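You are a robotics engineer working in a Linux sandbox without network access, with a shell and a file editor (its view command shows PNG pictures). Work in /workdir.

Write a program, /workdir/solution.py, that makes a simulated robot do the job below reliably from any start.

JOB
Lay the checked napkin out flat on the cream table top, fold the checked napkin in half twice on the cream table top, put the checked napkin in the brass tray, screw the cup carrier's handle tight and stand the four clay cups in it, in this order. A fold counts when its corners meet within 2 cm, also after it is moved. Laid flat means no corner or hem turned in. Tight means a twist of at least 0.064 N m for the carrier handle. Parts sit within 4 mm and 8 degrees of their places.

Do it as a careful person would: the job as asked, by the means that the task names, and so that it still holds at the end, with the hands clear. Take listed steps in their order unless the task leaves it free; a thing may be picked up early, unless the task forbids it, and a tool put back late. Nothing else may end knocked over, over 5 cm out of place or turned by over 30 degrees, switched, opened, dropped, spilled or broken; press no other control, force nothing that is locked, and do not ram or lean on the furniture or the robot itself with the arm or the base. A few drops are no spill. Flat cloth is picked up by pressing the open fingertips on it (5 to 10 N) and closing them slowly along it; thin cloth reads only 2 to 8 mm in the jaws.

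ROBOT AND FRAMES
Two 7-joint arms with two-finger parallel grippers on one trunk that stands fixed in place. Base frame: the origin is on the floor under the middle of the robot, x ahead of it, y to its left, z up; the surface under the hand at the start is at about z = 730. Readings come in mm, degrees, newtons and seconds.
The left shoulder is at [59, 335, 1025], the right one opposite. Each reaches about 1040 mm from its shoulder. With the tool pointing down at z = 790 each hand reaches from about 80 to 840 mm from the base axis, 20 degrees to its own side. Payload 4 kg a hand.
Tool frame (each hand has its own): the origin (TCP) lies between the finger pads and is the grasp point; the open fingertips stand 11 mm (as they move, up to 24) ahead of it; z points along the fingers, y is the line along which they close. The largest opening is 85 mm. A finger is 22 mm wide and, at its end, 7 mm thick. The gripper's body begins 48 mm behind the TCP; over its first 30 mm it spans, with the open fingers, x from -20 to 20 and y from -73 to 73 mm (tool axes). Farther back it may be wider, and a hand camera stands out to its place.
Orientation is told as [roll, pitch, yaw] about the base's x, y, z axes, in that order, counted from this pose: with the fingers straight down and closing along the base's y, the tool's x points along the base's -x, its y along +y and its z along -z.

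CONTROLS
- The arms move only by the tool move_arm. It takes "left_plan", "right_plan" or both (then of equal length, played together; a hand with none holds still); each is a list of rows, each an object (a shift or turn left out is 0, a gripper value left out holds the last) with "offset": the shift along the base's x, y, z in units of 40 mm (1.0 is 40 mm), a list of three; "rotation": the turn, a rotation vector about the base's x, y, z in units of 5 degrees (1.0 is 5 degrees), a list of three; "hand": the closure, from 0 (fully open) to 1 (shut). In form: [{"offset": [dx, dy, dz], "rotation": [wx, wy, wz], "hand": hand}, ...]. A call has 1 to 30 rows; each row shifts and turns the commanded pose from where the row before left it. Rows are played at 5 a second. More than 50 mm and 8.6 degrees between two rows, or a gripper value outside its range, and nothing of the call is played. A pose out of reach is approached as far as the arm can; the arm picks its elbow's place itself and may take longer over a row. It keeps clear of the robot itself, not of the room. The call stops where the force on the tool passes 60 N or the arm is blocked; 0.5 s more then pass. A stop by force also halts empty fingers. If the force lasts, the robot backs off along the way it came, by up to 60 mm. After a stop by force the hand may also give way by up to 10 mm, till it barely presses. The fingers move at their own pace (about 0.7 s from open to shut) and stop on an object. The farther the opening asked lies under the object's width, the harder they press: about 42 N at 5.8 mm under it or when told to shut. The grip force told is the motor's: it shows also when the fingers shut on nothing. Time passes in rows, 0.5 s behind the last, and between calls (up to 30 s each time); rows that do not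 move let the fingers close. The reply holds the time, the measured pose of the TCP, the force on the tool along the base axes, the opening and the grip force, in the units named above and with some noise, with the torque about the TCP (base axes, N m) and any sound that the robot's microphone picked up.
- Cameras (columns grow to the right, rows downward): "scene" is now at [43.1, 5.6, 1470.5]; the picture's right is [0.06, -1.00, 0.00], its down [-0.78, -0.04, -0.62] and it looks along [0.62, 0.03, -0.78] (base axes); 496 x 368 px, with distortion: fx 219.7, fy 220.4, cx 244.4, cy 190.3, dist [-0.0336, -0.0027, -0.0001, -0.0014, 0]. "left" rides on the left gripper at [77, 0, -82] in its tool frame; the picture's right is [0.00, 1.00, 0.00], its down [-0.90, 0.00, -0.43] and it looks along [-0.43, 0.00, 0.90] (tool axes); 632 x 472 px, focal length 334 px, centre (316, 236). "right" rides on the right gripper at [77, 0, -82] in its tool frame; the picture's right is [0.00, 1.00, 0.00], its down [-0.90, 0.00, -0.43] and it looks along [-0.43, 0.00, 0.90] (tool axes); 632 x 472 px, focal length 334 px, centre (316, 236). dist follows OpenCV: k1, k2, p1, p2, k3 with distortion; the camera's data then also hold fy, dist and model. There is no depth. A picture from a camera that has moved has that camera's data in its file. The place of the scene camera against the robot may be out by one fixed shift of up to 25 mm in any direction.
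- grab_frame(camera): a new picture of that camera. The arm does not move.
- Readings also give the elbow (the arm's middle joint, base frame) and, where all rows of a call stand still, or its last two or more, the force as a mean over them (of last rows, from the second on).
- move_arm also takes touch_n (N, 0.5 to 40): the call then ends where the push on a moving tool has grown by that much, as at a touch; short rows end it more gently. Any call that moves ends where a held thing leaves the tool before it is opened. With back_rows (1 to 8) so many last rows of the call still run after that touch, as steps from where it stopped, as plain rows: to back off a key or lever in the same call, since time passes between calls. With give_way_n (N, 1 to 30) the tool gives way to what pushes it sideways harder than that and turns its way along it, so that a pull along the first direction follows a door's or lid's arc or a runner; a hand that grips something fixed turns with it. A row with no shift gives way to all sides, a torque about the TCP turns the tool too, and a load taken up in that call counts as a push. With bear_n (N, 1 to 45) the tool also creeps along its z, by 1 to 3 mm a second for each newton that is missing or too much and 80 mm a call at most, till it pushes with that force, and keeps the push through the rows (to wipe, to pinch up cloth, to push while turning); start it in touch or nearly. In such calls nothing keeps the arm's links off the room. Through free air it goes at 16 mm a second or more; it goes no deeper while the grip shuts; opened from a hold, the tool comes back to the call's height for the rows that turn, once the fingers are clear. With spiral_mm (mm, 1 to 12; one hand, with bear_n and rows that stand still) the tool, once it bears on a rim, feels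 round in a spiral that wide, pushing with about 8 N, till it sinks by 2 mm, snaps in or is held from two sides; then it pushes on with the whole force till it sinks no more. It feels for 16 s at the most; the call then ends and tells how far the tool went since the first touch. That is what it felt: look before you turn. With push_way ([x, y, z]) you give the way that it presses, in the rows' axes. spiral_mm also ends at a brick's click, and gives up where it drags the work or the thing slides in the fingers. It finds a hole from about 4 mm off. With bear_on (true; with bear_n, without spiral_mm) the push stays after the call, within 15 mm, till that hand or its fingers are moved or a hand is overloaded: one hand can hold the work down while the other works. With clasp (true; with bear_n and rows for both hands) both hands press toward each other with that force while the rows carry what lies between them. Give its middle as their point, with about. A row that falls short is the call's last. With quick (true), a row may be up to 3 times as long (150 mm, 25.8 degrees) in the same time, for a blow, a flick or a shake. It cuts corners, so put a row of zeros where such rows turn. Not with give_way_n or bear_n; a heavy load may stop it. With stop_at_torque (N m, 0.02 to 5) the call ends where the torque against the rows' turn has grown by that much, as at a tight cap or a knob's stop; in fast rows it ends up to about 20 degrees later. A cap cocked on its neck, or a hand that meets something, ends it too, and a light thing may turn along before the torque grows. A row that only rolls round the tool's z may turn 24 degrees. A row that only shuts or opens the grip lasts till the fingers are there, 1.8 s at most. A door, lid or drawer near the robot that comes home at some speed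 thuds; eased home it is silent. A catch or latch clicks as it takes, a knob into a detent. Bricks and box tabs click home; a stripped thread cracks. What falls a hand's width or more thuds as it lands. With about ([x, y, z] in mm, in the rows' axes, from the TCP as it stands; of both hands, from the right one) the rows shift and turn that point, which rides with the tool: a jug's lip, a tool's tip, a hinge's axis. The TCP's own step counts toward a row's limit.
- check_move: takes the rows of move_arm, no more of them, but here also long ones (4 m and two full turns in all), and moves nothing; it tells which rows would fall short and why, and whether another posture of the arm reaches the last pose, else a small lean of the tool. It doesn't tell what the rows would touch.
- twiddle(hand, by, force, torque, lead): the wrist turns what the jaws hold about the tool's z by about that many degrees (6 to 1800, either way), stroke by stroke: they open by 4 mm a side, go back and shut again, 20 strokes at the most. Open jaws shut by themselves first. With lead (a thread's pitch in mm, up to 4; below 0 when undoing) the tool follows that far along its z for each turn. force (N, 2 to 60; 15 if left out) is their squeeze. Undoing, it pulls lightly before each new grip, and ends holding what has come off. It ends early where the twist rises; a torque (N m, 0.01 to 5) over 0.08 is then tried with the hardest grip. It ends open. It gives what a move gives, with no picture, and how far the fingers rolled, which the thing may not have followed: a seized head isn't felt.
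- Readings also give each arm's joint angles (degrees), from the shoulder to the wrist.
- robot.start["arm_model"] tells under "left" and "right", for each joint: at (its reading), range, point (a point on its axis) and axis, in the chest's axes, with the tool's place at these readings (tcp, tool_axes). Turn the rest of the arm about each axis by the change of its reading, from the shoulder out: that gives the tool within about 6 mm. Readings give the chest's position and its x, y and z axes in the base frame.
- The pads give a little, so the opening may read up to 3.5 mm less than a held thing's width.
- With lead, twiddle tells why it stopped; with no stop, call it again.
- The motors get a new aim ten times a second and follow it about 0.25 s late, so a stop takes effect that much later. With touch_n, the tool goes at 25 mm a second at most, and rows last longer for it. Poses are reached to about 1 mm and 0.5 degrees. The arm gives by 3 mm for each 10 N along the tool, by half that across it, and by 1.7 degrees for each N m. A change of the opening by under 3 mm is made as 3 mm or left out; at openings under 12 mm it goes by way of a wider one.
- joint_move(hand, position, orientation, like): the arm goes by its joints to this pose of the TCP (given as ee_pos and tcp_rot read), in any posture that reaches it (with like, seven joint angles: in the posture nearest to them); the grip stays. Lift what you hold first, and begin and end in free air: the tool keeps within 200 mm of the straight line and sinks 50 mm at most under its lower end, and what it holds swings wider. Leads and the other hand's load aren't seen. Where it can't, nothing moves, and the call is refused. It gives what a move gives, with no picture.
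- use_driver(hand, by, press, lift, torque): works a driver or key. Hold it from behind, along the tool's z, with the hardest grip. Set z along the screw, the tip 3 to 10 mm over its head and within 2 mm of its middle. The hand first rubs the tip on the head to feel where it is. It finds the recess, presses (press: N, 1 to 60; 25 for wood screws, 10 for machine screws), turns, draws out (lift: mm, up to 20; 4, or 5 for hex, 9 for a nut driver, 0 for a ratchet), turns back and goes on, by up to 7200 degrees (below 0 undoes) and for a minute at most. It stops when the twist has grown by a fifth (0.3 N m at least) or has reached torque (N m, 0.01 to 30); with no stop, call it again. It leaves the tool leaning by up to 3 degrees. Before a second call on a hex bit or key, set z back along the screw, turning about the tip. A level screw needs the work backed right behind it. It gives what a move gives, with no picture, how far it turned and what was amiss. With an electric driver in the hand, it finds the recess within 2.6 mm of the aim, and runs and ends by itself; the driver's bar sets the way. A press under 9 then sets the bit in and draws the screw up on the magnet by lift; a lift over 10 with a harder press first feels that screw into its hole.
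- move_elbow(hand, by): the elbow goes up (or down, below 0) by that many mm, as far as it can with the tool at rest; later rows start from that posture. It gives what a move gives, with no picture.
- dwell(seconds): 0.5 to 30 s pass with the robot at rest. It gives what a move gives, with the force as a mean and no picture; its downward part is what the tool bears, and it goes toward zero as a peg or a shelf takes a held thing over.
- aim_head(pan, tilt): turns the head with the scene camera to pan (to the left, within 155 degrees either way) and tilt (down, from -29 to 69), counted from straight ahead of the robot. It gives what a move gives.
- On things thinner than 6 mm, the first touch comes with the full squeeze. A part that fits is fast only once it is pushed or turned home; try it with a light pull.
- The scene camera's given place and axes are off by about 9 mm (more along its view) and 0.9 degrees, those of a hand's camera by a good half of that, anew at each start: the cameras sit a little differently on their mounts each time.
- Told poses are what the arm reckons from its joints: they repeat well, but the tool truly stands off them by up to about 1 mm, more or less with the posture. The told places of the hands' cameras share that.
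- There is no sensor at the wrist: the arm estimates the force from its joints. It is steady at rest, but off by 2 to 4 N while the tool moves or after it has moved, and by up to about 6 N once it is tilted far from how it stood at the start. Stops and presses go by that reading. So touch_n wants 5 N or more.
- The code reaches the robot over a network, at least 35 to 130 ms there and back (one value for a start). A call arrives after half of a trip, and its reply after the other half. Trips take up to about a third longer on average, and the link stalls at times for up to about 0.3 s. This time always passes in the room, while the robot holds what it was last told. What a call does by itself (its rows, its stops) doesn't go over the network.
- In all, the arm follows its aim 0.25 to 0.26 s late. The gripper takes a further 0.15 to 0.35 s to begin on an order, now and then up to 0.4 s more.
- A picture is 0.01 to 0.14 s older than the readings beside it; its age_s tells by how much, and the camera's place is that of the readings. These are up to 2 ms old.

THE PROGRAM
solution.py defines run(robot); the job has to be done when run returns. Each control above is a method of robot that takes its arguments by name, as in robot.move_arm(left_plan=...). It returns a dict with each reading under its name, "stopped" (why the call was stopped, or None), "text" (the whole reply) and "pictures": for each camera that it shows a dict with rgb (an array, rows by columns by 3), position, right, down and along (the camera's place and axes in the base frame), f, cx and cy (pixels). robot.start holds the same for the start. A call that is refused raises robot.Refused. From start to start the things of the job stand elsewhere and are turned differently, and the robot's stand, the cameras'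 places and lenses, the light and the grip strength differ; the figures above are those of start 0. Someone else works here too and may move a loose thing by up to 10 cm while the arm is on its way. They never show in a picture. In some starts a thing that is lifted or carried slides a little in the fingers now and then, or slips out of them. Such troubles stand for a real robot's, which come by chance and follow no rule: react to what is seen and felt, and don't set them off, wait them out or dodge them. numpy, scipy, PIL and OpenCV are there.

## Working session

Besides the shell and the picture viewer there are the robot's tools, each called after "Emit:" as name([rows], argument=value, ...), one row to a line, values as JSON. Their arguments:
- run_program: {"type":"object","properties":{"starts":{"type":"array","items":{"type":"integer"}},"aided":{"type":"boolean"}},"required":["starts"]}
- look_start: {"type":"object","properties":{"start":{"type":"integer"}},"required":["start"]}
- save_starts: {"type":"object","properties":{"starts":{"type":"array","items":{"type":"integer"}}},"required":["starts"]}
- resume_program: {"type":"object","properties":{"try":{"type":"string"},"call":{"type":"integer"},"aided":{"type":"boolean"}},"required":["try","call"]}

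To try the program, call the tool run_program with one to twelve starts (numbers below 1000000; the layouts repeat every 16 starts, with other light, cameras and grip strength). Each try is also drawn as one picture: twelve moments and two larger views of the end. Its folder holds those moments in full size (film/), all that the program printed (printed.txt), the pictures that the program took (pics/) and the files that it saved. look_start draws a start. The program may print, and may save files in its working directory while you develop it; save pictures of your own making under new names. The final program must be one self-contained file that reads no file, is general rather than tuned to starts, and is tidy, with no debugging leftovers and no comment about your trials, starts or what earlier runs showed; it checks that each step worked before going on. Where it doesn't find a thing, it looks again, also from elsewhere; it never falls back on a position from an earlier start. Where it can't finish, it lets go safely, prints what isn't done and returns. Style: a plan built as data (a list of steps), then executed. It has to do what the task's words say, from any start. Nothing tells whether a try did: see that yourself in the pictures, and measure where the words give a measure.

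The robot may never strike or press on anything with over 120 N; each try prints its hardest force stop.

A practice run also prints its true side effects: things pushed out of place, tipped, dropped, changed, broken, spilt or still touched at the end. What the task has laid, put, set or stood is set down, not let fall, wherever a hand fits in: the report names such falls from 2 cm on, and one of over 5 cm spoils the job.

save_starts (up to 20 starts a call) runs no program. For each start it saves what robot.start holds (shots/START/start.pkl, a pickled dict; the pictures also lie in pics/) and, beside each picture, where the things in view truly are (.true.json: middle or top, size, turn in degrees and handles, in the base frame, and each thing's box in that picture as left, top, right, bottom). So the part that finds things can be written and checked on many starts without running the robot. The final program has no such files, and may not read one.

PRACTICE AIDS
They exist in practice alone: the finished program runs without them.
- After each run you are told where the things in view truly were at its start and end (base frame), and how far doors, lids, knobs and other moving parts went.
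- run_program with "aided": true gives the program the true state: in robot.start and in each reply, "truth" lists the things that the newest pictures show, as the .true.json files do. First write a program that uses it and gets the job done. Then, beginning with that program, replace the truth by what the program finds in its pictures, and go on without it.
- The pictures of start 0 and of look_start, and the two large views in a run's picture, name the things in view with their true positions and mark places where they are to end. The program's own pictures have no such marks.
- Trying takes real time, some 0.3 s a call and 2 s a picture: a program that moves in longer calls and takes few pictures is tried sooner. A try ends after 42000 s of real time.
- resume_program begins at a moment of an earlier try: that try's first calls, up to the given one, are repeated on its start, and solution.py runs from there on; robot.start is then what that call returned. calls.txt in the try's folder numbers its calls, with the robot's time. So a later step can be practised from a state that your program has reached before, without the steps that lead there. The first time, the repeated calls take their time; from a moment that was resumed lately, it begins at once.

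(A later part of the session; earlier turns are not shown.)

```bash
cd /workdir; mkdir -p tools viz; cat > tools/truth_summary.py <<'EOF'
import json,glob,pickle,sys
import numpy as np
for s in map(int,sys.argv[1:]):
    d=pickle.load(open(f'shots/{s}/start.pkl','rb'))
    things={}
    print('=== start',s,'L',d['left_ee_pos'],d['left_tcp_rot'],'R',d['right_ee_pos'],d['right_tcp_rot'],'head',d['head pan, tilt'],'chest',d['chest position'], {k:(v['rgb'].shape,v['f']) for k,v in d['pictures'].items()})
    t=json.load(open(f'shots/{s}/pics/000_scene.true.json'))
    for th in t['things']:
        print('  ',{k:v for k,v in th.items() if k not in('box','corners','tilt')})
EOF
python3 tools/truth_summary.py 0 1 2 3 4 5 6 7 8 9 10 11 12 13 14 15
python3 -c "
import pickle,numpy as np
from PIL import Image
for g in range(4):
    rows=[]
    for s in range(4*g,4*g+4):
        d=pickle.load(open(f'shots/{s}/start.pkl','rb'))
        ims=[np.array(Image.fromarray(d['pictures'][k]['rgb']).resize((632,472))) for k in ('scene','right','left')]
        rows.append(np.hstack(ims))
    Image.fromarray(np.vstack(rows)).save(f'viz/starts{g}.png')
"
```

```text
=== start 0 L [465.3, 281.7, 1014.6] [0.0, -0.1, 0.0] R [529.0, -122.6, 1005.5] [0.1, -0.1, 0.0] head [3.2, 51.4] chest [-0.0, -0.0, 1024.8] {'scene': ((368, 496, 3), 219.7), 'right': ((472, 632, 3), 333.7), 'left': ((472, 632, 3), 333.7)}
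   {'name': 'checked napkin', 'centre': [735.0, -14.0, 744.0], 'top_z': 771.0, 'own_corners': [[762.0, 96.0, 731.0], [695.0, 4.0, 730.0], [736.0, -142.0, 731.0], [808.0, 0.0, 731.0]], 'lies_open': 0.18}
   {'name': 'cream table top', 'top': [720.0, 10.0, 730.0], 'size': [940.0, 620.0], 'yaw': -90.0}
   {'name': 'tea tray', 'top': [664.0, -310.0, 734.0], 'size': [239.0, 239.0], 'yaw': -96.0}
   {'name': 'cup carrier', 'centre': [507.0, 379.0, 753.0], 'size': [160.0, 160.0, 46.0], 'yaw': -86.0, 'foot_top_z': [730.0, 776.0]}
   {'name': 'clay tea cup', 'centre': [649.0, 368.0, 762.0], 'size': [57.0, 57.0, 64.0], 'yaw': -130.0, 'foot_top_z': [730.0, 794.0]}
   {'name': 'clay tea cup', 'centre': [615.0, 230.0, 762.0], 'size': [57.0, 57.0, 64.0], 'yaw': 62.0, 'foot_top_z': [730.0, 794.0]}
   {'name': 'clay tea cup', 'centre': [718.0, 152.0, 762.0], 'size': [57.0, 57.0, 64.0], 'yaw': 53.0, 'foot_top_z': [730.0, 794.0]}
   {'name': 'clay tea cup', 'centre': [741.0, 395.0, 762.0], 'size': [57.0, 57.0, 64.0], 'yaw': -174.0, 'foot_top_z': [730.0, 794.0]}
   {'name': 'carrier handle', 'centre': [739.0, 289.0, 793.0], 'size': [27.0, 27.0, 127.0], 'yaw': -99.0, 'foot_top_z': [730.0, 857.0]}
   {'name': 'brass tray', 'centre': [664.0, -310.0, 741.0], 'size': [245.0, 245.0, 22.0], 'yaw': -96.0, 'foot_top_z': [730.0, 752.0]}
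=== start 1 L [475.4, 263.7, 1067.6] [0.0, 0.0, 0.0] R [536.0, -89.0, 975.9] [0.0, -0.1, -0.1] head [1.8, 59.7] chest [0.1, -0.1, 1024.9] {'scene': ((368, 496, 3), 272.8), 'right': ((472, 632, 3), 333.7), 'left': ((472, 632, 3), 333.7)}
   {'name': 'checked napkin', 'centre': [676.0, -50.0, 746.0], 'top_z': 784.0, 'own_corners': [[720.0, 58.0, 738.0], [650.0, -24.0, 730.0], [648.0, -169.0, 757.0], [760.0, -65.0, 732.0]], 'lies_open': 0.19}
   {'name': 'cream table top', 'top': [670.0, 10.0, 730.0], 'size': [940.0, 620.0], 'yaw': -90.0}
   {'name': 'tea tray', 'top': [555.0, -289.0, 734.0], 'size': [239.0, 239.0], 'yaw': -81.0}
   {'name': 'cup carrier', 'centre': [465.0, 384.0, 753.0], 'size': [160.0, 160.0, 46.0], 'yaw': 96.0, 'foot_top_z': [730.0, 776.0]}
   {'name': 'clay tea cup', 'centre': [615.0, 265.0, 762.0], 'size': [57.0, 57.0, 64.0], 'yaw': -154.0, 'foot_top_z': [730.0, 794.0]}
   {'name': 'clay tea cup', 'centre': [611.0, 405.0, 762.0], 'size': [57.0, 57.0, 64.0], 'yaw': 141.0, 'foot_top_z': [730.0, 794.0]}
   {'name': 'clay tea cup', 'centre': [710.0, 442.0, 762.0], 'size': [57.0, 57.0, 64.0], 'yaw': -91.0, 'foot_top_z': [730.0, 794.0]}
   {'name': 'clay tea cup', 'centre': [715.0, 275.0, 762.0], 'size': [57.0, 57.0, 64.0], 'yaw': -89.0, 'foot_top_z': [730.0, 794.0]}
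   {'name': 'carrier handle', 'centre': [674.0, 161.0, 793.0], 'size': [27.0, 27.0, 127.0], 'yaw': -57.0, 'foot_top_z': [730.0, 857.0]}
   {'name': 'brass tray', 'centre': [555.0, -289.0, 741.0], 'size': [245.0, 245.0, 22.0], 'yaw': -81.0, 'foot_top_z': [730.0, 752.0]}
=== start 2 L [564.9, 447.6, 985.5] [0.0, 0.0, 0.0] R [374.1, -37.0, 1018.5] [0.0, 0.0, 0.0] head [6.9, 54.1] chest [-0.1, -0.0, 1024.8] {'scene': ((368, 496, 3), 236.9), 'right': ((472, 632, 3), 333.7), 'left': ((472, 632, 3), 333.7)}
   {'name': 'checked napkin', 'centre': [586.0, 86.0, 746.0], 'top_z': 779.0, 'own_corners': [[675.0, 157.0, 731.0], [566.0, 108.0, 730.0], [499.0, -10.0, 731.0], [620.0, 60.0, 730.0]], 'lies_open': 0.18}
   {'name': 'cream table top', 'top': [670.0, 110.0, 730.0], 'size': [940.0, 620.0], 'yaw': -90.0}
   {'name': 'tea tray', 'top': [645.0, -193.0, 734.0], 'size': [239.0, 239.0], 'yaw': -94.0}
   {'name': 'cup carrier', 'centre': [478.0, 336.0, 753.0], 'size': [160.0, 160.0, 46.0], 'yaw': 74.0, 'foot_top_z': [730.0, 776.0]}
   {'name': 'clay tea cup', 'centre': [631.0, 526.0, 762.0], 'size': [57.0, 57.0, 64.0], 'yaw': -108.0, 'foot_top_z': [730.0, 794.0]}
   {'name': 'clay tea cup', 'centre': [509.0, 520.0, 762.0], 'size': [57.0, 57.0, 64.0], 'yaw': -166.0, 'foot_top_z': [730.0, 794.0]}
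   {'name': 'clay tea cup', 'centre': [718.0, 511.0, 762.0], 'size': [57.0, 57.0, 64.0], 'yaw': 89.0, 'foot_top_z': [730.0, 794.0]}
   {'name': 'clay tea cup', 'centre': [684.0, 367.0, 762.0], 'size': [57.0, 57.0, 64.0], 'yaw': -141.0, 'foot_top_z': [730.0, 794.0]}
   {'name': 'carrier handle', 'centre': [626.0, 251.0, 793.0], 'size': [27.0, 27.0, 127.0], 'yaw': -118.0, 'foot_top_z': [730.0, 857.0]}
   {'name': 'carrier leaflet', 'centre': [866.0, 360.0, 863.0], 'size': [420.0, 193.0, 265.0], 'yaw': -89.0, 'foot_top_z': [730.0, 995.0]}
   {'name': 'brass tray', 'centre': [645.0, -193.0, 741.0], 'size': [245.0, 245.0, 22.0], 'yaw': -94.0, 'foot_top_z': [730.0, 752.0]}
=== start 3 L [473.6, 268.0, 1015.7] [0.2, 0.0, -0.4] R [530.7, -117.5, 978.1] [0.0, 0.0, -0.1] head [4.6, 55.0] chest [0.1, -0.0, 1024.8] {'scene': ((368, 496, 3), 220.3), 'right': ((472, 632, 3), 333.7), 'left': ((472, 632, 3), 333.7)}
   {'name': 'checked napkin', 'centre': [605.0, -3.0, 746.0], 'top_z': 776.0, 'own_corners': [[613.0, 113.0, 732.0], [589.0, 2.0, 730.0], [608.0, -122.0, 731.0], [643.0, 27.0, 730.0]], 'lies_open': 0.17}
   {'name': 'cream table top', 'top': [670.0, 10.0, 730.0], 'size': [940.0, 620.0], 'yaw': -90.0}
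   {'name': 'tea tray', 'top': [634.0, -299.0, 734.0], 'size': [239.0, 239.0], 'yaw': -104.0}
   {'name': 'cup carrier', 'centre': [458.0, 289.0, 753.0], 'size': [160.0, 160.0, 46.0], 'yaw': -83.0, 'foot_top_z': [730.0, 776.0]}
   {'name': 'clay tea cup', 'centre': [569.0, 437.0, 762.0], 'size': [57.0, 57.0, 64.0], 'yaw': 108.0, 'foot_top_z': [730.0, 794.0]}
   {'name': 'clay tea cup', 'centre': [604.0, 310.0, 762.0], 'size': [57.0, 57.0, 64.0], 'yaw': 124.0, 'foot_top_z': [730.0, 794.0]}
   {'name': 'clay tea cup', 'centre': [685.0, 416.0, 762.0], 'size': [57.0, 57.0, 64.0], 'yaw': -91.0, 'foot_top_z': [730.0, 794.0]}
   {'name': 'clay tea cup', 'centre': [702.0, 338.0, 762.0], 'size': [57.0, 57.0, 64.0], 'yaw': -90.0, 'foot_top_z': [730.0, 794.0]}
   {'name': 'carrier handle', 'centre': [686.0, 210.0, 793.0], 'size': [27.0, 27.0, 127.0], 'yaw': -114.0, 'foot_top_z': [730.0, 857.0]}
   {'name': 'brass tray', 'centre': [634.0, -299.0, 741.0], 'size': [245.0, 245.0, 22.0], 'yaw': -104.0, 'foot_top_z': [730.0, 752.0]}
   {'name': 'carrier leaflet', 'centre': [862.0, 238.0, 863.0], 'size': [420.0, 193.0, 265.0], 'yaw': -93.0, 'foot_top_z': [730.0, 995.0]}
=== start 4 L [478.8, 256.4, 1033.0] [0.0, 0.0, 0.0] R [538.0, -206.6, 981.0] [0.0, 0.0, 0.0] head [-7.2, 52.5] chest [0.1, -0.0, 1024.7] {'scene': ((368, 496, 3), 225.3), 'right': ((472, 632, 3), 333.7), 'left': ((472, 632, 3), 333.7)}
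   {'name': 'checked napkin', 'centre': [550.0, -5.0, 747.0], 'top_z': 787.0, 'own_corners': [[629.0, 82.0, 731.0], [522.0, 27.0, 731.0], [497.0, -113.0, 731.0], [602.0, -39.0, 743.0]], 'lies_open': 0.17}
   {'name': 'cream table top', 'top': [620.0, 10.0, 730.0], 'size': [940.0, 620.0], 'yaw': -90.0}
   {'name': 'tea tray', 'top': [518.0, -329.0, 734.0], 'size': [239.0, 239.0], 'yaw': -90.0}
   {'name': 'cup carrier', 'centre': [406.0, 249.0, 753.0], 'size': [160.0, 160.0, 46.0], 'yaw': -96.0, 'foot_top_z': [730.0, 776.0]}
   {'name': 'clay tea cup', 'centre': [560.0, 427.0, 762.0], 'size': [57.0, 57.0, 64.0], 'yaw': -86.0, 'foot_top_z': [730.0, 794.0]}
   {'name': 'clay tea cup', 'centre': [587.0, 197.0, 762.0], 'size': [57.0, 57.0, 64.0], 'yaw': 124.0, 'foot_top_z': [730.0, 794.0]}
   {'name': 'clay tea cup', 'centre': [575.0, 323.0, 762.0], 'size': [57.0, 57.0, 64.0], 'yaw': -77.0, 'foot_top_z': [730.0, 794.0]}
   {'name': 'clay tea cup', 'centre': [669.0, 392.0, 762.0], 'size': [57.0, 57.0, 64.0], 'yaw': 106.0, 'foot_top_z': [730.0, 794.0]}
   {'name': 'carrier handle', 'centre': [683.0, 272.0, 793.0], 'size': [27.0, 27.0, 127.0], 'yaw': -74.0, 'foot_top_z': [730.0, 857.0]}
   {'name': 'brass tray', 'centre': [518.0, -329.0, 741.0], 'size': [245.0, 245.0, 22.0], 'yaw': -90.0, 'foot_top_z': [730.0, 752.0]}
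   {'name': 'carrier leaflet', 'centre': [819.0, 250.0, 863.0], 'size': [420.0, 193.0, 265.0], 'yaw': -90.0, 'foot_top_z': [730.0, 995.0]}
=== start 5 L [483.3, 249.1, 998.8] [0.0, 0.0, 0.0] R [522.2, -150.6, 1018.6] [0.0, 0.0, 0.0] head [-2.2, 55.5] chest [0.1, 0.1, 1024.9] {'scene': ((368, 496, 3), 233.8), 'right': ((472, 632, 3), 333.7), 'left': ((472, 632, 3), 333.7)}
   {'name': 'checked napkin', 'centre': [591.0, 26.0, 743.0], 'top_z': 774.0, 'own_corners': [[674.0, 103.0, 731.0], [572.0, 64.0, 730.0], [510.0, -72.0, 731.0], [663.0, 1.0, 731.0]], 'lies_open': 0.19}
   {'name': 'cream table top', 'top': [670.0, 10.0, 730.0], 'size': [940.0, 620.0], 'yaw': -90.0}
   {'name': 'tea tray', 'top': [553.0, -305.0, 734.0], 'size': [239.0, 239.0], 'yaw': -97.0}
   {'name': 'cup carrier', 'centre': [472.0, 278.0, 753.0], 'size': [160.0, 160.0, 46.0], 'yaw': -4.0, 'foot_top_z': [730.0, 776.0]}
   {'name': 'clay tea cup', 'centre': [576.0, 436.0, 762.0], 'size': [57.0, 57.0, 64.0], 'yaw': -90.0, 'foot_top_z': [730.0, 794.0]}
   {'name': 'clay tea cup', 'centre': [611.0, 355.0, 762.0], 'size': [57.0, 57.0, 64.0], 'yaw': -97.0, 'foot_top_z': [730.0, 794.0]}
   {'name': 'clay tea cup', 'centre': [716.0, 370.0, 762.0], 'size': [57.0, 57.0, 64.0], 'yaw': 75.0, 'foot_top_z': [730.0, 794.0]}
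   {'name': 'clay tea cup', 'centre': [613.0, 161.0, 762.0], 'size': [57.0, 57.0, 64.0], 'yaw': 115.0, 'foot_top_z': [730.0, 794.0]}
   {'name': 'carrier handle', 'centre': [733.0, 250.0, 793.0], 'size': [27.0, 27.0, 127.0], 'yaw': -86.0, 'foot_top_z': [730.0, 857.0]}
   {'name': 'brass tray', 'centre': [553.0, -305.0, 741.0], 'size': [245.0, 245.0, 22.0], 'yaw': -97.0, 'foot_top_z': [730.0, 752.0]}
   {'name': 'carrier leaflet', 'centre': [872.0, 225.0, 863.0], 'size': [420.0, 193.0, 265.0], 'yaw': -90.0, 'foot_top_z': [730.0, 995.0]}
=== start 6 L [466.9, 279.0, 1060.3] [0.0, -0.1, 0.1] R [445.5, -113.1, 1045.4] [0.0, 0.0, 0.0] head [2.8, 65.5] chest [0.2, 0.2, 1024.8] {'scene': ((368, 496, 3), 227.9), 'right': ((472, 632, 3), 333.7), 'left': ((472, 632, 3), 333.7)}
   {'name': 'checked napkin', 'centre': [600.0, 60.0, 744.0], 'top_z': 772.0, 'own_corners': [[685.0, 146.0, 731.0], [582.0, 100.0, 731.0], [510.0, -40.0, 731.0], [644.0, 30.0, 733.0]], 'lies_open': 0.17}
   {'name': 'cream table top', 'top': [620.0, 60.0, 730.0], 'size': [940.0, 620.0], 'yaw': -90.0}
   {'name': 'tea tray', 'top': [544.0, -261.0, 734.0], 'size': [239.0, 239.0], 'yaw': -93.0}
   {'name': 'cup carrier', 'centre': [456.0, 259.0, 753.0], 'size': [160.0, 160.0, 46.0], 'yaw': -174.0, 'foot_top_z': [730.0, 776.0]}
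   {'name': 'clay tea cup', 'centre': [533.0, 439.0, 762.0], 'size': [57.0, 57.0, 64.0], 'yaw': -114.0, 'foot_top_z': [730.0, 794.0]}
   {'name': 'clay tea cup', 'centre': [642.0, 255.0, 762.0], 'size': [57.0, 57.0, 64.0], 'yaw': -108.0, 'foot_top_z': [730.0, 794.0]}
   {'name': 'clay tea cup', 'centre': [371.0, 427.0, 762.0], 'size': [57.0, 57.0, 64.0], 'yaw': 178.0, 'foot_top_z': [730.0, 794.0]}
   {'name': 'clay tea cup', 'centre': [659.0, 364.0, 762.0], 'size': [57.0, 57.0, 64.0], 'yaw': -91.0, 'foot_top_z': [730.0, 794.0]}
   {'name': 'carrier handle', 'centre': [588.0, 349.0, 793.0], 'size': [27.0, 27.0, 127.0], 'yaw': -87.0, 'foot_top_z': [730.0, 857.0]}
   {'name': 'brass tray', 'centre': [544.0, -261.0, 741.0], 'size': [245.0, 245.0, 22.0], 'yaw': -93.0, 'foot_top_z': [730.0, 752.0]}
   {'name': 'carrier leaflet', 'centre': [812.0, 274.0, 863.0], 'size': [420.0, 193.0, 265.0], 'yaw': -87.0, 'foot_top_z': [730.0, 995.0]}
=== start 7 L [499.6, 419.5, 1078.1] [-0.1, 0.0, 0.0] R [374.7, -34.2, 1060.4] [0.0, 0.0, 0.0] head [4.1, 58.0] chest [-0.0, 0.1, 1024.9] {'scene': ((368, 496, 3), 219.1), 'right': ((472, 632, 3), 333.7), 'left': ((472, 632, 3), 333.7)}
   {'name': 'checked napkin', 'centre': [562.0, 74.0, 745.0], 'top_z': 776.0, 'own_corners': [[593.0, 188.0, 731.0], [521.0, 92.0, 730.0], [551.0, -58.0, 731.0], [628.0, 104.0, 731.0]], 'lies_open': 0.2}
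   {'name': 'cream table top', 'top': [570.0, 60.0, 730.0], 'size': [940.0, 620.0], 'yaw': -90.0}
   {'name': 'tea tray', 'top': [485.0, -260.0, 734.0], 'size': [239.0, 239.0], 'yaw': -94.0}
   {'name': 'cup carrier', 'centre': [359.0, 347.0, 753.0], 'size': [160.0, 160.0, 46.0], 'yaw': -115.0, 'foot_top_z': [730.0, 776.0]}
   {'name': 'clay tea cup', 'centre': [578.0, 462.0, 762.0], 'size': [57.0, 57.0, 64.0], 'yaw': 7.0, 'foot_top_z': [730.0, 794.0]}
   {'name': 'clay tea cup', 'centre': [513.0, 384.0, 762.0], 'size': [57.0, 57.0, 64.0], 'yaw': -90.0, 'foot_top_z': [730.0, 794.0]}
   {'name': 'clay tea cup', 'centre': [532.0, 265.0, 762.0], 'size': [57.0, 57.0, 64.0], 'yaw': -126.0, 'foot_top_z': [730.0, 794.0]}
   {'name': 'clay tea cup', 'centre': [452.0, 502.0, 762.0], 'size': [57.0, 57.0, 64.0], 'yaw': 1.0, 'foot_top_z': [730.0, 794.0]}
   {'name': 'carrier handle', 'centre': [610.0, 270.0, 793.0], 'size': [27.0, 27.0, 127.0], 'yaw': -100.0, 'foot_top_z': [730.0, 857.0]}
   {'name': 'carrier leaflet', 'centre': [758.0, 295.0, 863.0], 'size': [420.0, 193.0, 265.0], 'yaw': -95.0, 'foot_top_z': [730.0, 995.0]}
   {'name': 'brass tray', 'centre': [485.0, -260.0, 741.0], 'size': [245.0, 245.0, 22.0], 'yaw': -94.0, 'foot_top_z': [730.0, 752.0]}
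=== start 8 L [457.0, 429.3, 1026.5] [0.0, 0.0, 0.0] R [376.0, 10.8, 1078.6] [0.1, -0.1, 0.1] head [15.2, 57.9] chest [-0.1, -0.1, 1024.8] {'scene': ((368, 496, 3), 238.3), 'right': ((472, 632, 3), 333.7), 'left': ((472, 632, 3), 333.7)}
   {'name': 'checked napkin', 'centre': [649.0, 126.0, 745.0], 'top_z': 774.0, 'own_corners': [[698.0, 231.0, 731.0], [612.0, 155.0, 731.0], [624.0, -7.0, 731.0], [697.0, 106.0, 730.0]], 'lies_open': 0.17}
   {'name': 'cream table top', 'top': [620.0, 110.0, 730.0], 'size': [940.0, 620.0], 'yaw': -90.0}
   {'name': 'tea tray', 'top': [592.0, -179.0, 734.0], 'size': [239.0, 239.0], 'yaw': -87.0}
   {'name': 'cup carrier', 'centre': [416.0, 447.0, 753.0], 'size': [160.0, 160.0, 46.0], 'yaw': 73.0, 'foot_top_z': [730.0, 776.0]}
   {'name': 'clay tea cup', 'centre': [661.0, 404.0, 762.0], 'size': [57.0, 57.0, 64.0], 'yaw': -86.0, 'foot_top_z': [730.0, 794.0]}
   {'name': 'clay tea cup', 'centre': [561.0, 418.0, 762.0], 'size': [57.0, 57.0, 64.0], 'yaw': -88.0, 'foot_top_z': [730.0, 794.0]}
   {'name': 'clay tea cup', 'centre': [645.0, 258.0, 762.0], 'size': [57.0, 57.0, 64.0], 'yaw': 23.0, 'foot_top_z': [730.0, 794.0]}
   {'name': 'clay tea cup', 'centre': [659.0, 512.0, 762.0], 'size': [57.0, 57.0, 64.0], 'yaw': 65.0, 'foot_top_z': [730.0, 794.0]}
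   {'name': 'carrier handle', 'centre': [574.0, 346.0, 793.0], 'size': [27.0, 27.0, 127.0], 'yaw': -110.0, 'foot_top_z': [730.0, 857.0]}
   {'name': 'carrier leaflet', 'centre': [817.0, 341.0, 863.0], 'size': [420.0, 193.0, 265.0], 'yaw': -91.0, 'foot_top_z': [730.0, 995.0]}
   {'name': 'brass tray', 'centre': [592.0, -179.0, 741.0], 'size': [245.0, 245.0, 22.0], 'yaw': -87.0, 'foot_top_z': [730.0, 752.0]}
=== start 9 L [549.3, 356.4, 985.0] [-0.1, 0.0, -0.1] R [528.5, -126.4, 1030.9] [0.0, 0.0, 0.0] head [0.8, 55.8] chest [-0.2, 0.1, 1024.8] {'scene': ((368, 496, 3), 230.6), 'right': ((472, 632, 3), 333.7), 'left': ((472, 632, 3), 333.7)}
   {'name': 'checked napkin', 'centre': [563.0, -7.0, 747.0], 'top_z': 784.0, 'own_corners': [[653.0, 74.0, 731.0], [541.0, 18.0, 731.0], [473.0, -99.0, 731.0], [600.0, -28.0, 743.0]], 'lies_open': 0.17}
   {'name': 'cream table top', 'top': [620.0, 10.0, 730.0], 'size': [940.0, 620.0], 'yaw': -90.0}
   {'name': 'tea tray', 'top': [584.0, -310.0, 734.0], 'size': [239.0, 239.0], 'yaw': -92.0}
   {'name': 'cup carrier', 'centre': [439.0, 369.0, 753.0], 'size': [160.0, 160.0, 46.0], 'yaw': 89.0, 'foot_top_z': [730.0, 776.0]}
   {'name': 'clay tea cup', 'centre': [656.0, 198.0, 762.0], 'size': [57.0, 57.0, 64.0], 'yaw': 112.0, 'foot_top_z': [730.0, 794.0]}
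   {'name': 'clay tea cup', 'centre': [397.0, 129.0, 762.0], 'size': [57.0, 57.0, 64.0], 'yaw': -122.0, 'foot_top_z': [730.0, 794.0]}
   {'name': 'clay tea cup', 'centre': [622.0, 421.0, 762.0], 'size': [57.0, 57.0, 64.0], 'yaw': -34.0, 'foot_top_z': [730.0, 794.0]}
   {'name': 'clay tea cup', 'centre': [596.0, 301.0, 762.0], 'size': [57.0, 57.0, 64.0], 'yaw': -21.0, 'foot_top_z': [730.0, 794.0]}
   {'name': 'carrier handle', 'centre': [561.0, 209.0, 793.0], 'size': [27.0, 27.0, 127.0], 'yaw': -86.0, 'foot_top_z': [730.0, 857.0]}
   {'name': 'carrier leaflet', 'centre': [819.0, 250.0, 863.0], 'size': [420.0, 193.0, 265.0], 'yaw': -90.0, 'foot_top_z': [730.0, 995.0]}
   {'name': 'brass tray', 'centre': [584.0, -310.0, 741.0], 'size': [245.0, 245.0, 22.0], 'yaw': -92.0, 'foot_top_z': [730.0, 752.0]}
=== start 10 L [497.4, 381.7, 1060.9] [0.0, 0.0, 0.0] R [536.1, -87.8, 994.0] [0.0, -0.1, -0.1] head [7.5, 52.5] chest [-0.1, 0.1, 1024.8] {'scene': ((368, 496, 3), 246.0), 'right': ((472, 632, 3), 333.7), 'left': ((472, 632, 3), 333.7)}
   {'name': 'checked napkin', 'centre': [714.0, 108.0, 747.0], 'top_z': 785.0, 'own_corners': [[762.0, 209.0, 731.0], [676.0, 131.0, 731.0], [692.0, -19.0, 731.0], [771.0, 94.0, 731.0]], 'lies_open': 0.17}
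   {'name': 'cream table top', 'top': [720.0, 110.0, 730.0], 'size': [940.0, 620.0], 'yaw': -90.0}
   {'name': 'tea tray', 'top': [674.0, -184.0, 734.0], 'size': [239.0, 239.0], 'yaw': -95.0}
   {'name': 'cup carrier', 'centre': [520.0, 447.0, 753.0], 'size': [160.0, 160.0, 46.0], 'yaw': -84.0, 'foot_top_z': [730.0, 776.0]}
   {'name': 'clay tea cup', 'centre': [667.0, 460.0, 762.0], 'size': [57.0, 57.0, 64.0], 'yaw': -32.0, 'foot_top_z': [730.0, 794.0]}
   {'name': 'clay tea cup', 'centre': [638.0, 277.0, 762.0], 'size': [57.0, 57.0, 64.0], 'yaw': 129.0, 'foot_top_z': [730.0, 794.0]}
   {'name': 'clay tea cup', 'centre': [691.0, 544.0, 762.0], 'size': [57.0, 57.0, 64.0], 'yaw': 3.0, 'foot_top_z': [730.0, 794.0]}
   {'name': 'clay tea cup', 'centre': [768.0, 431.0, 762.0], 'size': [57.0, 57.0, 64.0], 'yaw': -90.0, 'foot_top_z': [730.0, 794.0]}
   {'name': 'carrier handle', 'centre': [686.0, 376.0, 793.0], 'size': [27.0, 27.0, 127.0], 'yaw': -61.0, 'foot_top_z': [730.0, 857.0]}
   {'name': 'brass tray', 'centre': [674.0, -184.0, 741.0], 'size': [245.0, 245.0, 22.0], 'yaw': -95.0, 'foot_top_z': [730.0, 752.0]}
=== start 11 L [512.6, 331.6, 981.1] [0.0, 0.0, -0.1] R [446.2, -110.2, 1072.5] [0.1, -0.1, 0.0] head [4.1, 55.2] chest [0.1, -0.0, 1024.8] {'scene': ((368, 496, 3), 244.4), 'right': ((472, 632, 3), 333.7), 'left': ((472, 632, 3), 333.7)}
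   {'name': 'checked napkin', 'centre': [575.0, -41.0, 747.0], 'top_z': 782.0, 'own_corners': [[631.0, 60.0, 732.0], [563.0, 3.0, 731.0], [529.0, -154.0, 731.0], [625.0, -52.0, 730.0]], 'lies_open': 0.16}
   {'name': 'cream table top', 'top': [670.0, 10.0, 730.0], 'size': [940.0, 620.0], 'yaw': -90.0}
   {'name': 'tea tray', 'top': [586.0, -285.0, 734.0], 'size': [239.0, 239.0], 'yaw': -94.0}
   {'name': 'cup carrier', 'centre': [461.0, 318.0, 753.0], 'size': [160.0, 160.0, 46.0], 'yaw': -93.0, 'foot_top_z': [730.0, 776.0]}
   {'name': 'clay tea cup', 'centre': [603.0, 367.0, 762.0], 'size': [57.0, 57.0, 64.0], 'yaw': -19.0, 'foot_top_z': [730.0, 794.0]}
   {'name': 'clay tea cup', 'centre': [527.0, 126.0, 762.0], 'size': [57.0, 57.0, 64.0], 'yaw': 125.0, 'foot_top_z': [730.0, 794.0]}
   {'name': 'clay tea cup', 'centre': [691.0, 411.0, 762.0], 'size': [57.0, 57.0, 64.0], 'yaw': -93.0, 'foot_top_z': [730.0, 794.0]}
   {'name': 'clay tea cup', 'centre': [608.0, 238.0, 762.0], 'size': [57.0, 57.0, 64.0], 'yaw': -110.0, 'foot_top_z': [730.0, 794.0]}
   {'name': 'carrier handle', 'centre': [692.0, 230.0, 793.0], 'size': [27.0, 27.0, 127.0], 'yaw': -94.0, 'foot_top_z': [730.0, 857.0]}
   {'name': 'carrier leaflet', 'centre': [874.0, 260.0, 863.0], 'size': [420.0, 193.0, 265.0], 'yaw': -91.0, 'foot_top_z': [730.0, 995.0]}
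   {'name': 'brass tray', 'centre': [586.0, -285.0, 741.0], 'size': [245.0, 245.0, 22.0], 'yaw': -94.0, 'foot_top_z': [730.0, 752.0]}
=== start 12 L [417.0, 193.5, 1083.9] [0.0, 0.0, 0.0] R [518.4, -163.8, 1017.2] [0.0, -0.1, 0.0] head [2.7, 54.3] chest [0.2, -0.1, 1024.8] {'scene': ((368, 496, 3), 242.3), 'right': ((472, 632, 3), 333.7), 'left': ((472, 632, 3), 333.7)}
   {'name': 'checked napkin', 'centre': [635.0, -46.0, 745.0], 'top_z': 784.0, 'own_corners': [[686.0, 45.0, 739.0], [601.0, -22.0, 730.0], [592.0, -165.0, 731.0], [683.0, -87.0, 731.0]], 'lies_open': 0.18}
   {'name': 'cream table top', 'top': [670.0, 10.0, 730.0], 'size': [940.0, 620.0], 'yaw': -90.0}
   {'name': 'tea tray', 'top': [530.0, -292.0, 734.0], 'size': [239.0, 239.0], 'yaw': -93.0}
   {'name': 'cup carrier', 'centre': [454.0, 344.0, 753.0], 'size': [160.0, 160.0, 46.0], 'yaw': -88.0, 'foot_top_z': [730.0, 776.0]}
   {'name': 'clay tea cup', 'centre': [598.0, 387.0, 762.0], 'size': [57.0, 57.0, 64.0], 'yaw': -34.0, 'foot_top_z': [730.0, 794.0]}
   {'name': 'clay tea cup', 'centre': [491.0, 127.0, 762.0], 'size': [57.0, 57.0, 64.0], 'yaw': 82.0, 'foot_top_z': [730.0, 794.0]}
   {'name': 'clay tea cup', 'centre': [702.0, 420.0, 762.0], 'size': [57.0, 57.0, 64.0], 'yaw': -94.0, 'foot_top_z': [730.0, 794.0]}
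   {'name': 'clay tea cup', 'centre': [696.0, 313.0, 762.0], 'size': [57.0, 57.0, 64.0], 'yaw': -77.0, 'foot_top_z': [730.0, 794.0]}
   {'name': 'carrier handle', 'centre': [625.0, 265.0, 793.0], 'size': [27.0, 27.0, 127.0], 'yaw': -101.0, 'foot_top_z': [730.0, 857.0]}
   {'name': 'brass tray', 'centre': [530.0, -292.0, 741.0], 'size': [245.0, 245.0, 22.0], 'yaw': -93.0, 'foot_top_z': [730.0, 752.0]}
=== start 13 L [524.5, 343.3, 991.5] [0.0, 0.0, 0.0] R [505.1, -199.8, 983.5] [0.0, 0.0, 0.0] head [-2.6, 54.2] chest [-0.1, 0.1, 1024.9] {'scene': ((368, 496, 3), 220.9), 'right': ((472, 632, 3), 333.7), 'left': ((472, 632, 3), 333.7)}
   {'name': 'checked napkin', 'centre': [630.0, -26.0, 745.0], 'top_z': 777.0, 'own_corners': [[655.0, 87.0, 731.0], [609.0, -13.0, 731.0], [612.0, -164.0, 731.0], [681.0, -33.0, 733.0]], 'lies_open': 0.17}
   {'name': 'cream table top', 'top': [670.0, 10.0, 730.0], 'size': [940.0, 620.0], 'yaw': -90.0}
   {'name': 'tea tray', 'top': [526.0, -305.0, 734.0], 'size': [239.0, 239.0], 'yaw': -96.0}
   {'name': 'cup carrier', 'centre': [438.0, 325.0, 753.0], 'size': [160.0, 160.0, 46.0], 'yaw': 120.0, 'foot_top_z': [730.0, 776.0]}
   {'name': 'clay tea cup', 'centre': [603.0, 351.0, 762.0], 'size': [57.0, 57.0, 64.0], 'yaw': -76.0, 'foot_top_z': [730.0, 794.0]}
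   {'name': 'clay tea cup', 'centre': [633.0, 266.0, 762.0], 'size': [57.0, 57.0, 64.0], 'yaw': -173.0, 'foot_top_z': [730.0, 794.0]}
   {'name': 'clay tea cup', 'centre': [690.0, 413.0, 762.0], 'size': [57.0, 57.0, 64.0], 'yaw': 100.0, 'foot_top_z': [730.0, 794.0]}
   {'name': 'clay tea cup', 'centre': [633.0, 163.0, 762.0], 'size': [57.0, 57.0, 64.0], 'yaw': -141.0, 'foot_top_z': [730.0, 794.0]}
   {'name': 'carrier handle', 'centre': [712.0, 255.0, 793.0], 'size': [27.0, 27.0, 127.0], 'yaw': -69.0, 'foot_top_z': [730.0, 857.0]}
   {'name': 'brass tray', 'centre': [526.0, -305.0, 741.0], 'size': [245.0, 245.0, 22.0], 'yaw': -96.0, 'foot_top_z': [730.0, 752.0]}
   {'name': 'carrier leaflet', 'centre': [869.0, 240.0, 863.0], 'size': [420.0, 193.0, 265.0], 'yaw': -89.0, 'foot_top_z': [730.0, 995.0]}
=== start 14 L [499.7, 333.5, 1001.8] [0.0, 0.0, 0.0] R [534.3, -101.6, 1010.9] [0.0, -0.1, 0.0] head [7.9, 52.8] chest [-0.2, -0.1, 1024.8] {'scene': ((368, 496, 3), 223.4), 'right': ((472, 632, 3), 333.7), 'left': ((472, 632, 3), 333.7)}
   {'name': 'checked napkin', 'centre': [690.0, 59.0, 742.0], 'top_z': 768.0, 'own_corners': [[718.0, 172.0, 732.0], [648.0, 79.0, 730.0], [696.0, -72.0, 751.0], [766.0, 63.0, 731.0]], 'lies_open': 0.18}
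   {'name': 'cream table top', 'top': [720.0, 110.0, 730.0], 'size': [940.0, 620.0], 'yaw': -90.0}
   {'name': 'tea tray', 'top': [598.0, -199.0, 734.0], 'size': [239.0, 239.0], 'yaw': -88.0}
   {'name': 'cup carrier', 'centre': [528.0, 394.0, 753.0], 'size': [160.0, 160.0, 46.0], 'yaw': 71.0, 'foot_top_z': [730.0, 776.0]}
   {'name': 'clay tea cup', 'centre': [678.0, 523.0, 762.0], 'size': [57.0, 57.0, 64.0], 'yaw': -88.0, 'foot_top_z': [730.0, 794.0]}
   {'name': 'clay tea cup', 'centre': [740.0, 287.0, 762.0], 'size': [57.0, 57.0, 64.0], 'yaw': 80.0, 'foot_top_z': [730.0, 794.0]}
   {'name': 'clay tea cup', 'centre': [762.0, 541.0, 762.0], 'size': [57.0, 57.0, 64.0], 'yaw': -91.0, 'foot_top_z': [730.0, 794.0]}
   {'name': 'clay tea cup', 'centre': [728.0, 426.0, 762.0], 'size': [57.0, 57.0, 64.0], 'yaw': -177.0, 'foot_top_z': [730.0, 794.0]}
   {'name': 'carrier handle', 'centre': [659.0, 287.0, 793.0], 'size': [27.0, 27.0, 127.0], 'yaw': -89.0, 'foot_top_z': [730.0, 857.0]}
   {'name': 'brass tray', 'centre': [598.0, -199.0, 741.0], 'size': [245.0, 245.0, 22.0], 'yaw': -88.0, 'foot_top_z': [730.0, 752.0]}
=== start 15 L [550.5, 360.0, 975.8] [0.0, 0.1, 0.0] R [526.4, -131.9, 1030.0] [0.0, 0.0, 0.2] head [3.5, 53.9] chest [-0.1, 0.1, 1024.7] {'scene': ((368, 496, 3), 257.7), 'right': ((472, 632, 3), 333.7), 'left': ((472, 632, 3), 333.7)}
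   {'name': 'checked napkin', 'centre': [682.0, 38.0, 747.0], 'top_z': 789.0, 'own_corners': [[744.0, 132.0, 733.0], [653.0, 67.0, 730.0], [629.0, -72.0, 731.0], [755.0, 23.0, 730.0]], 'lies_open': 0.18}
   {'name': 'cream table top', 'top': [670.0, 60.0, 730.0], 'size': [940.0, 620.0], 'yaw': -90.0}
   {'name': 'tea tray', 'top': [623.0, -257.0, 734.0], 'size': [239.0, 239.0], 'yaw': -98.0}
   {'name': 'cup carrier', 'centre': [445.0, 386.0, 753.0], 'size': [160.0, 160.0, 46.0], 'yaw': -5.0, 'foot_top_z': [730.0, 776.0]}
   {'name': 'clay tea cup', 'centre': [617.0, 466.0, 762.0], 'size': [57.0, 57.0, 64.0], 'yaw': 12.0, 'foot_top_z': [730.0, 794.0]}
   {'name': 'clay tea cup', 'centre': [615.0, 366.0, 762.0], 'size': [57.0, 57.0, 64.0], 'yaw': -51.0, 'foot_top_z': [730.0, 794.0]}
   {'name': 'clay tea cup', 'centre': [715.0, 497.0, 762.0], 'size': [57.0, 57.0, 64.0], 'yaw': -43.0, 'foot_top_z': [730.0, 794.0]}
   {'name': 'clay tea cup', 'centre': [598.0, 252.0, 762.0], 'size': [57.0, 57.0, 64.0], 'yaw': 58.0, 'foot_top_z': [730.0, 794.0]}
   {'name': 'carrier handle', 'centre': [704.0, 325.0, 793.0], 'size': [27.0, 27.0, 127.0], 'yaw': -96.0, 'foot_top_z': [730.0, 857.0]}
   {'name': 'brass tray', 'centre': [623.0, -257.0, 741.0], 'size': [245.0, 245.0, 22.0], 'yaw': -98.0, 'foot_top_z': [730.0, 752.0]}
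   {'name': 'carrier leaflet', 'centre': [871.0, 286.0, 863.0], 'size': [420.0, 193.0, 265.0], 'yaw': -90.0, 'foot_top_z': [730.0, 995.0]}
```

View /workdir/viz/starts0.png

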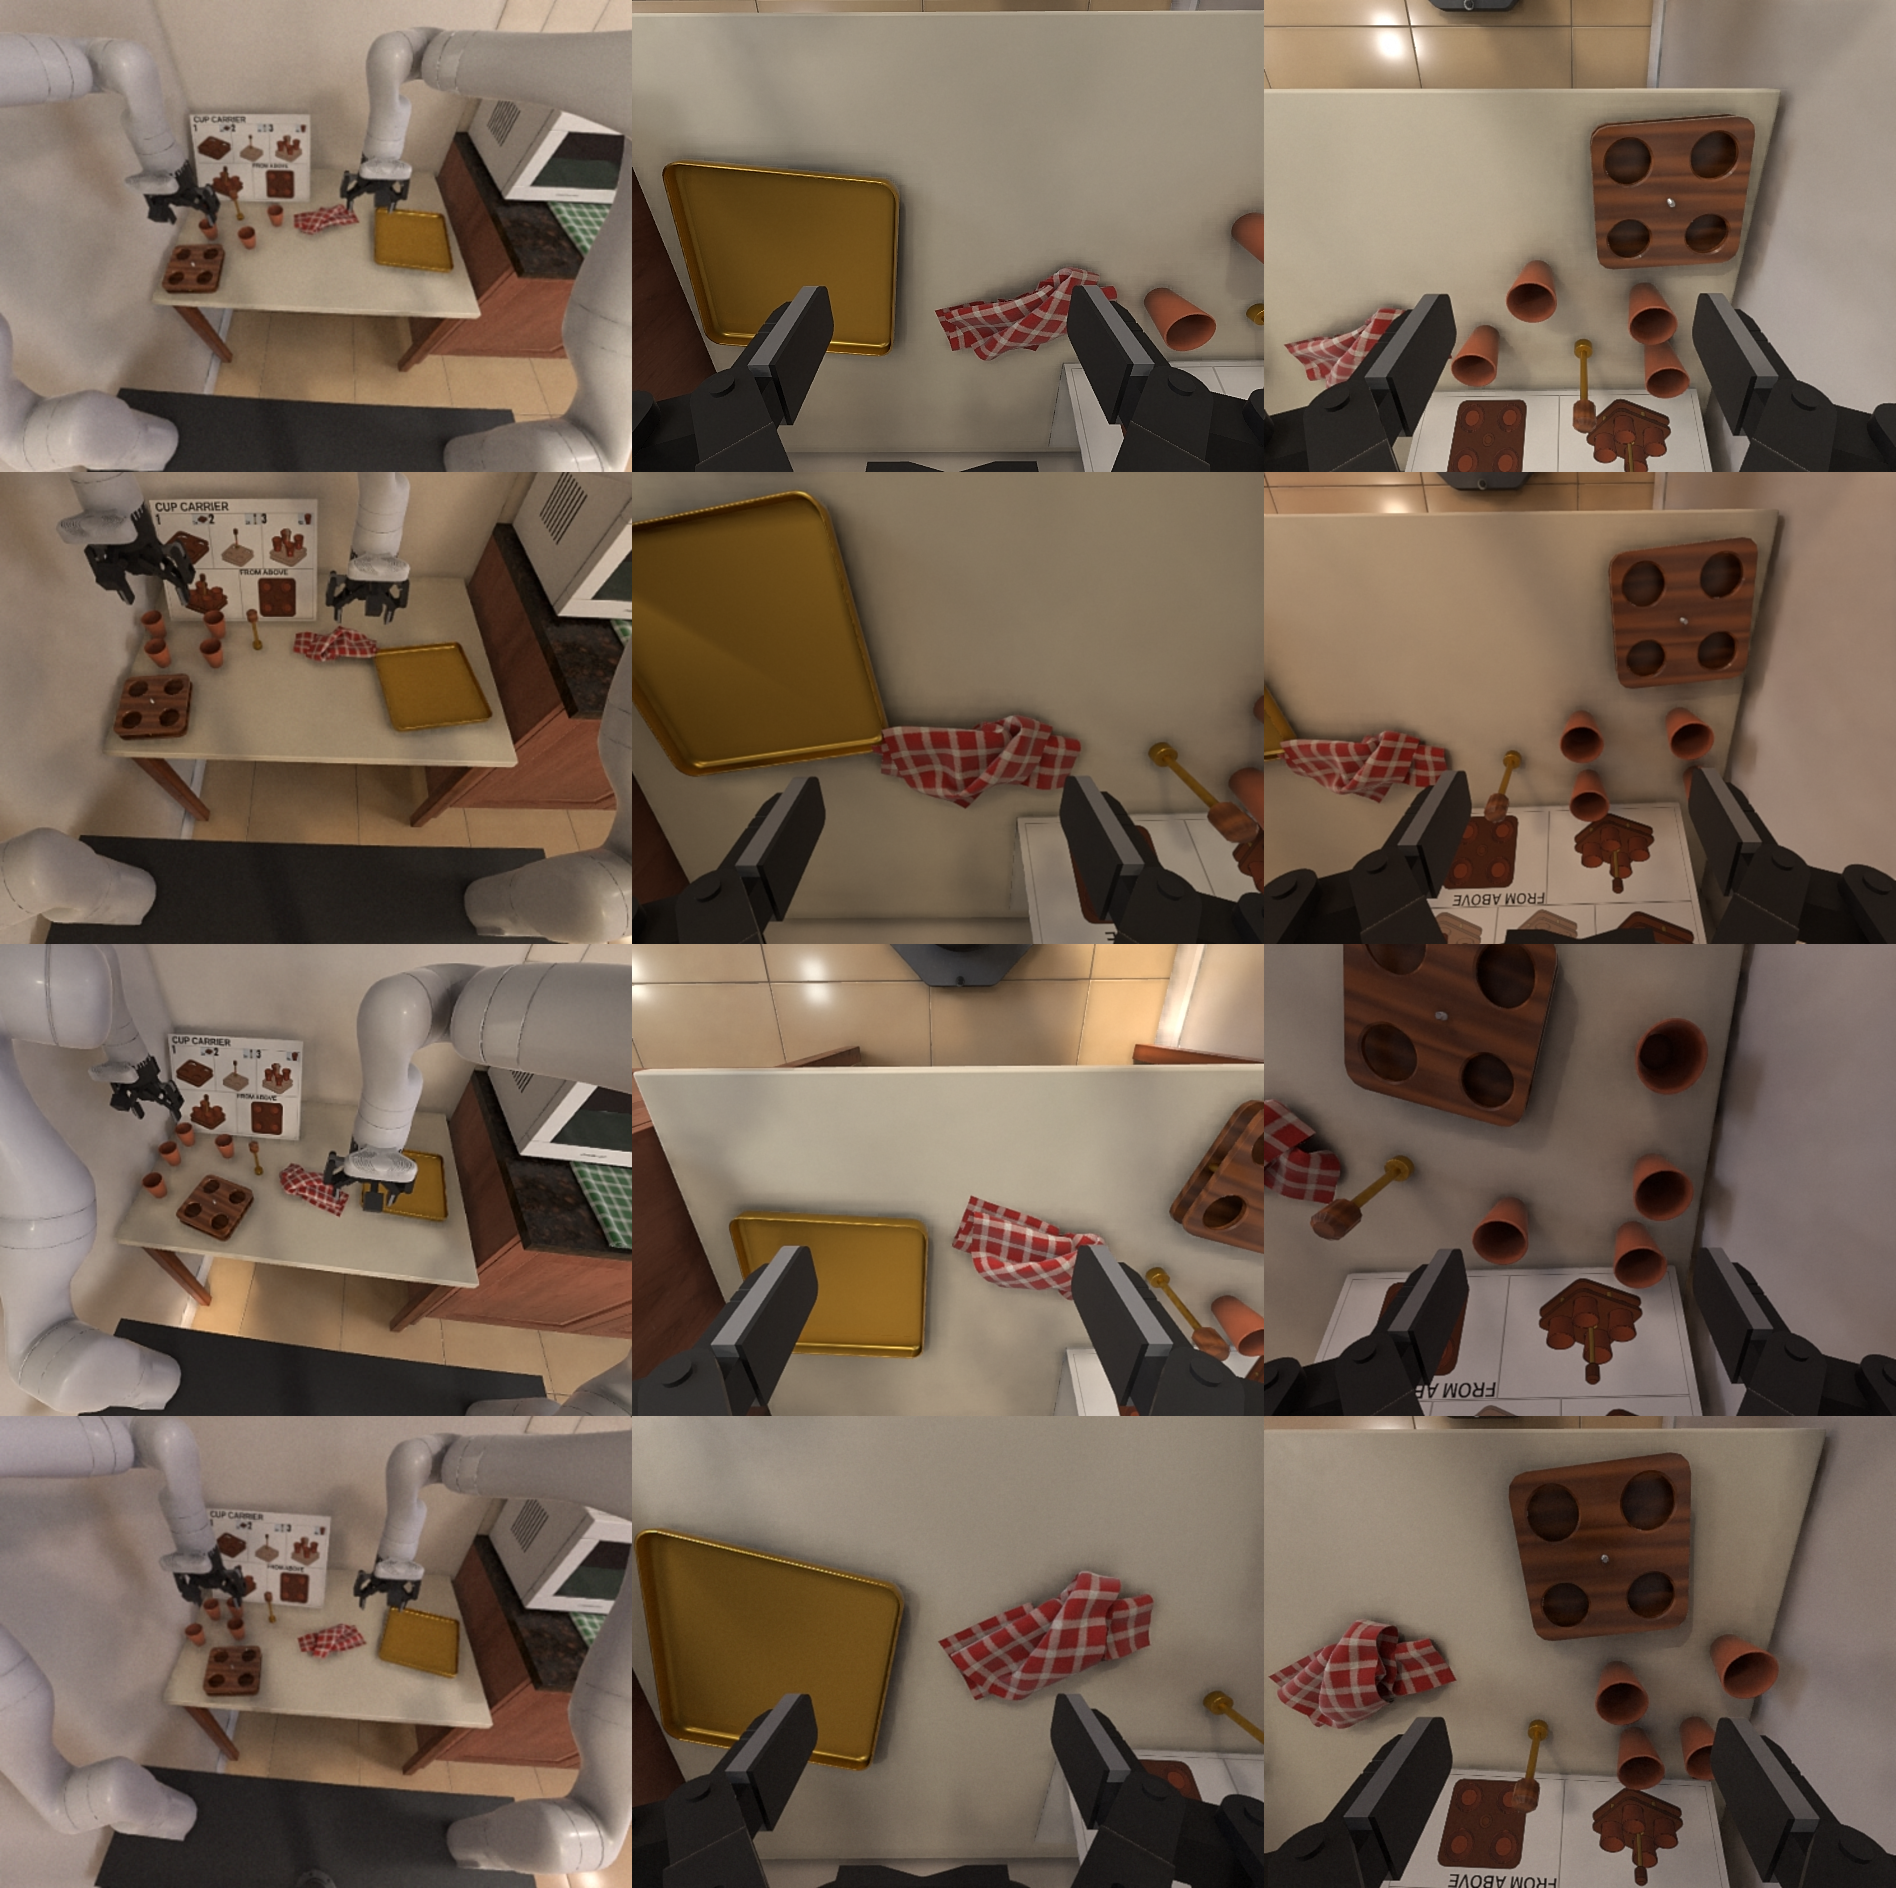

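```bash
cd /workdir; cat > tools/nap_sheet.py <<'EOF'
import json,pickle,numpy as np,cv2
from PIL import Image
def proj(p,P):
    d=np.asarray(P,float)-p['position']
    return np.stack([p['cx']+p['f']*(d@p['right'])/(d@p['along']),p['cy']+p['f']*(d@p['down'])/(d@p['along'])],-1)
tiles=[]
for s in range(16):
    d=pickle.load(open(f'shots/{s}/start.pkl','rb'))
    t=json.load(open(f'shots/{s}/pics/000_right.true.json'))['things']
    n=[x for x in t if x['name']=='checked napkin'][0]
    p=d['pictures']['right']
    c=np.array(n['centre'])
    N=450;sc=0.7
    u,v=np.meshgrid(np.arange(N),np.arange(N))
    P=np.stack([c[0]-(v-N/2)*sc,c[1]-(u-N/2)*sc,np.full(u.shape,735.)],-1)
    q=proj(p,P).astype(np.float32)
    im=cv2.remap(p['rgb'],q[...,0],q[...,1],cv2.INTER_CUBIC)
    for i,k in enumerate(n['own_corners']):
        uu=int(N/2-(k[1]-c[1])/sc);vv=int(N/2-(k[0]-c[0])/sc)
        cv2.circle(im,(uu,vv),4,(0,255,0),1);cv2.putText(im,str(i),(uu+5,vv),0,0.5,(0,255,0))
    cv2.putText(im,str(s),(5,20),0,0.7,(255,255,0))
    tiles.append(im)
Image.fromarray(np.vstack([np.hstack(tiles[i*4:i*4+4]) for i in range(4)])).save('viz/naps.png')
EOF
python3 tools/nap_sheet.py
```

```text
(no output)
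```

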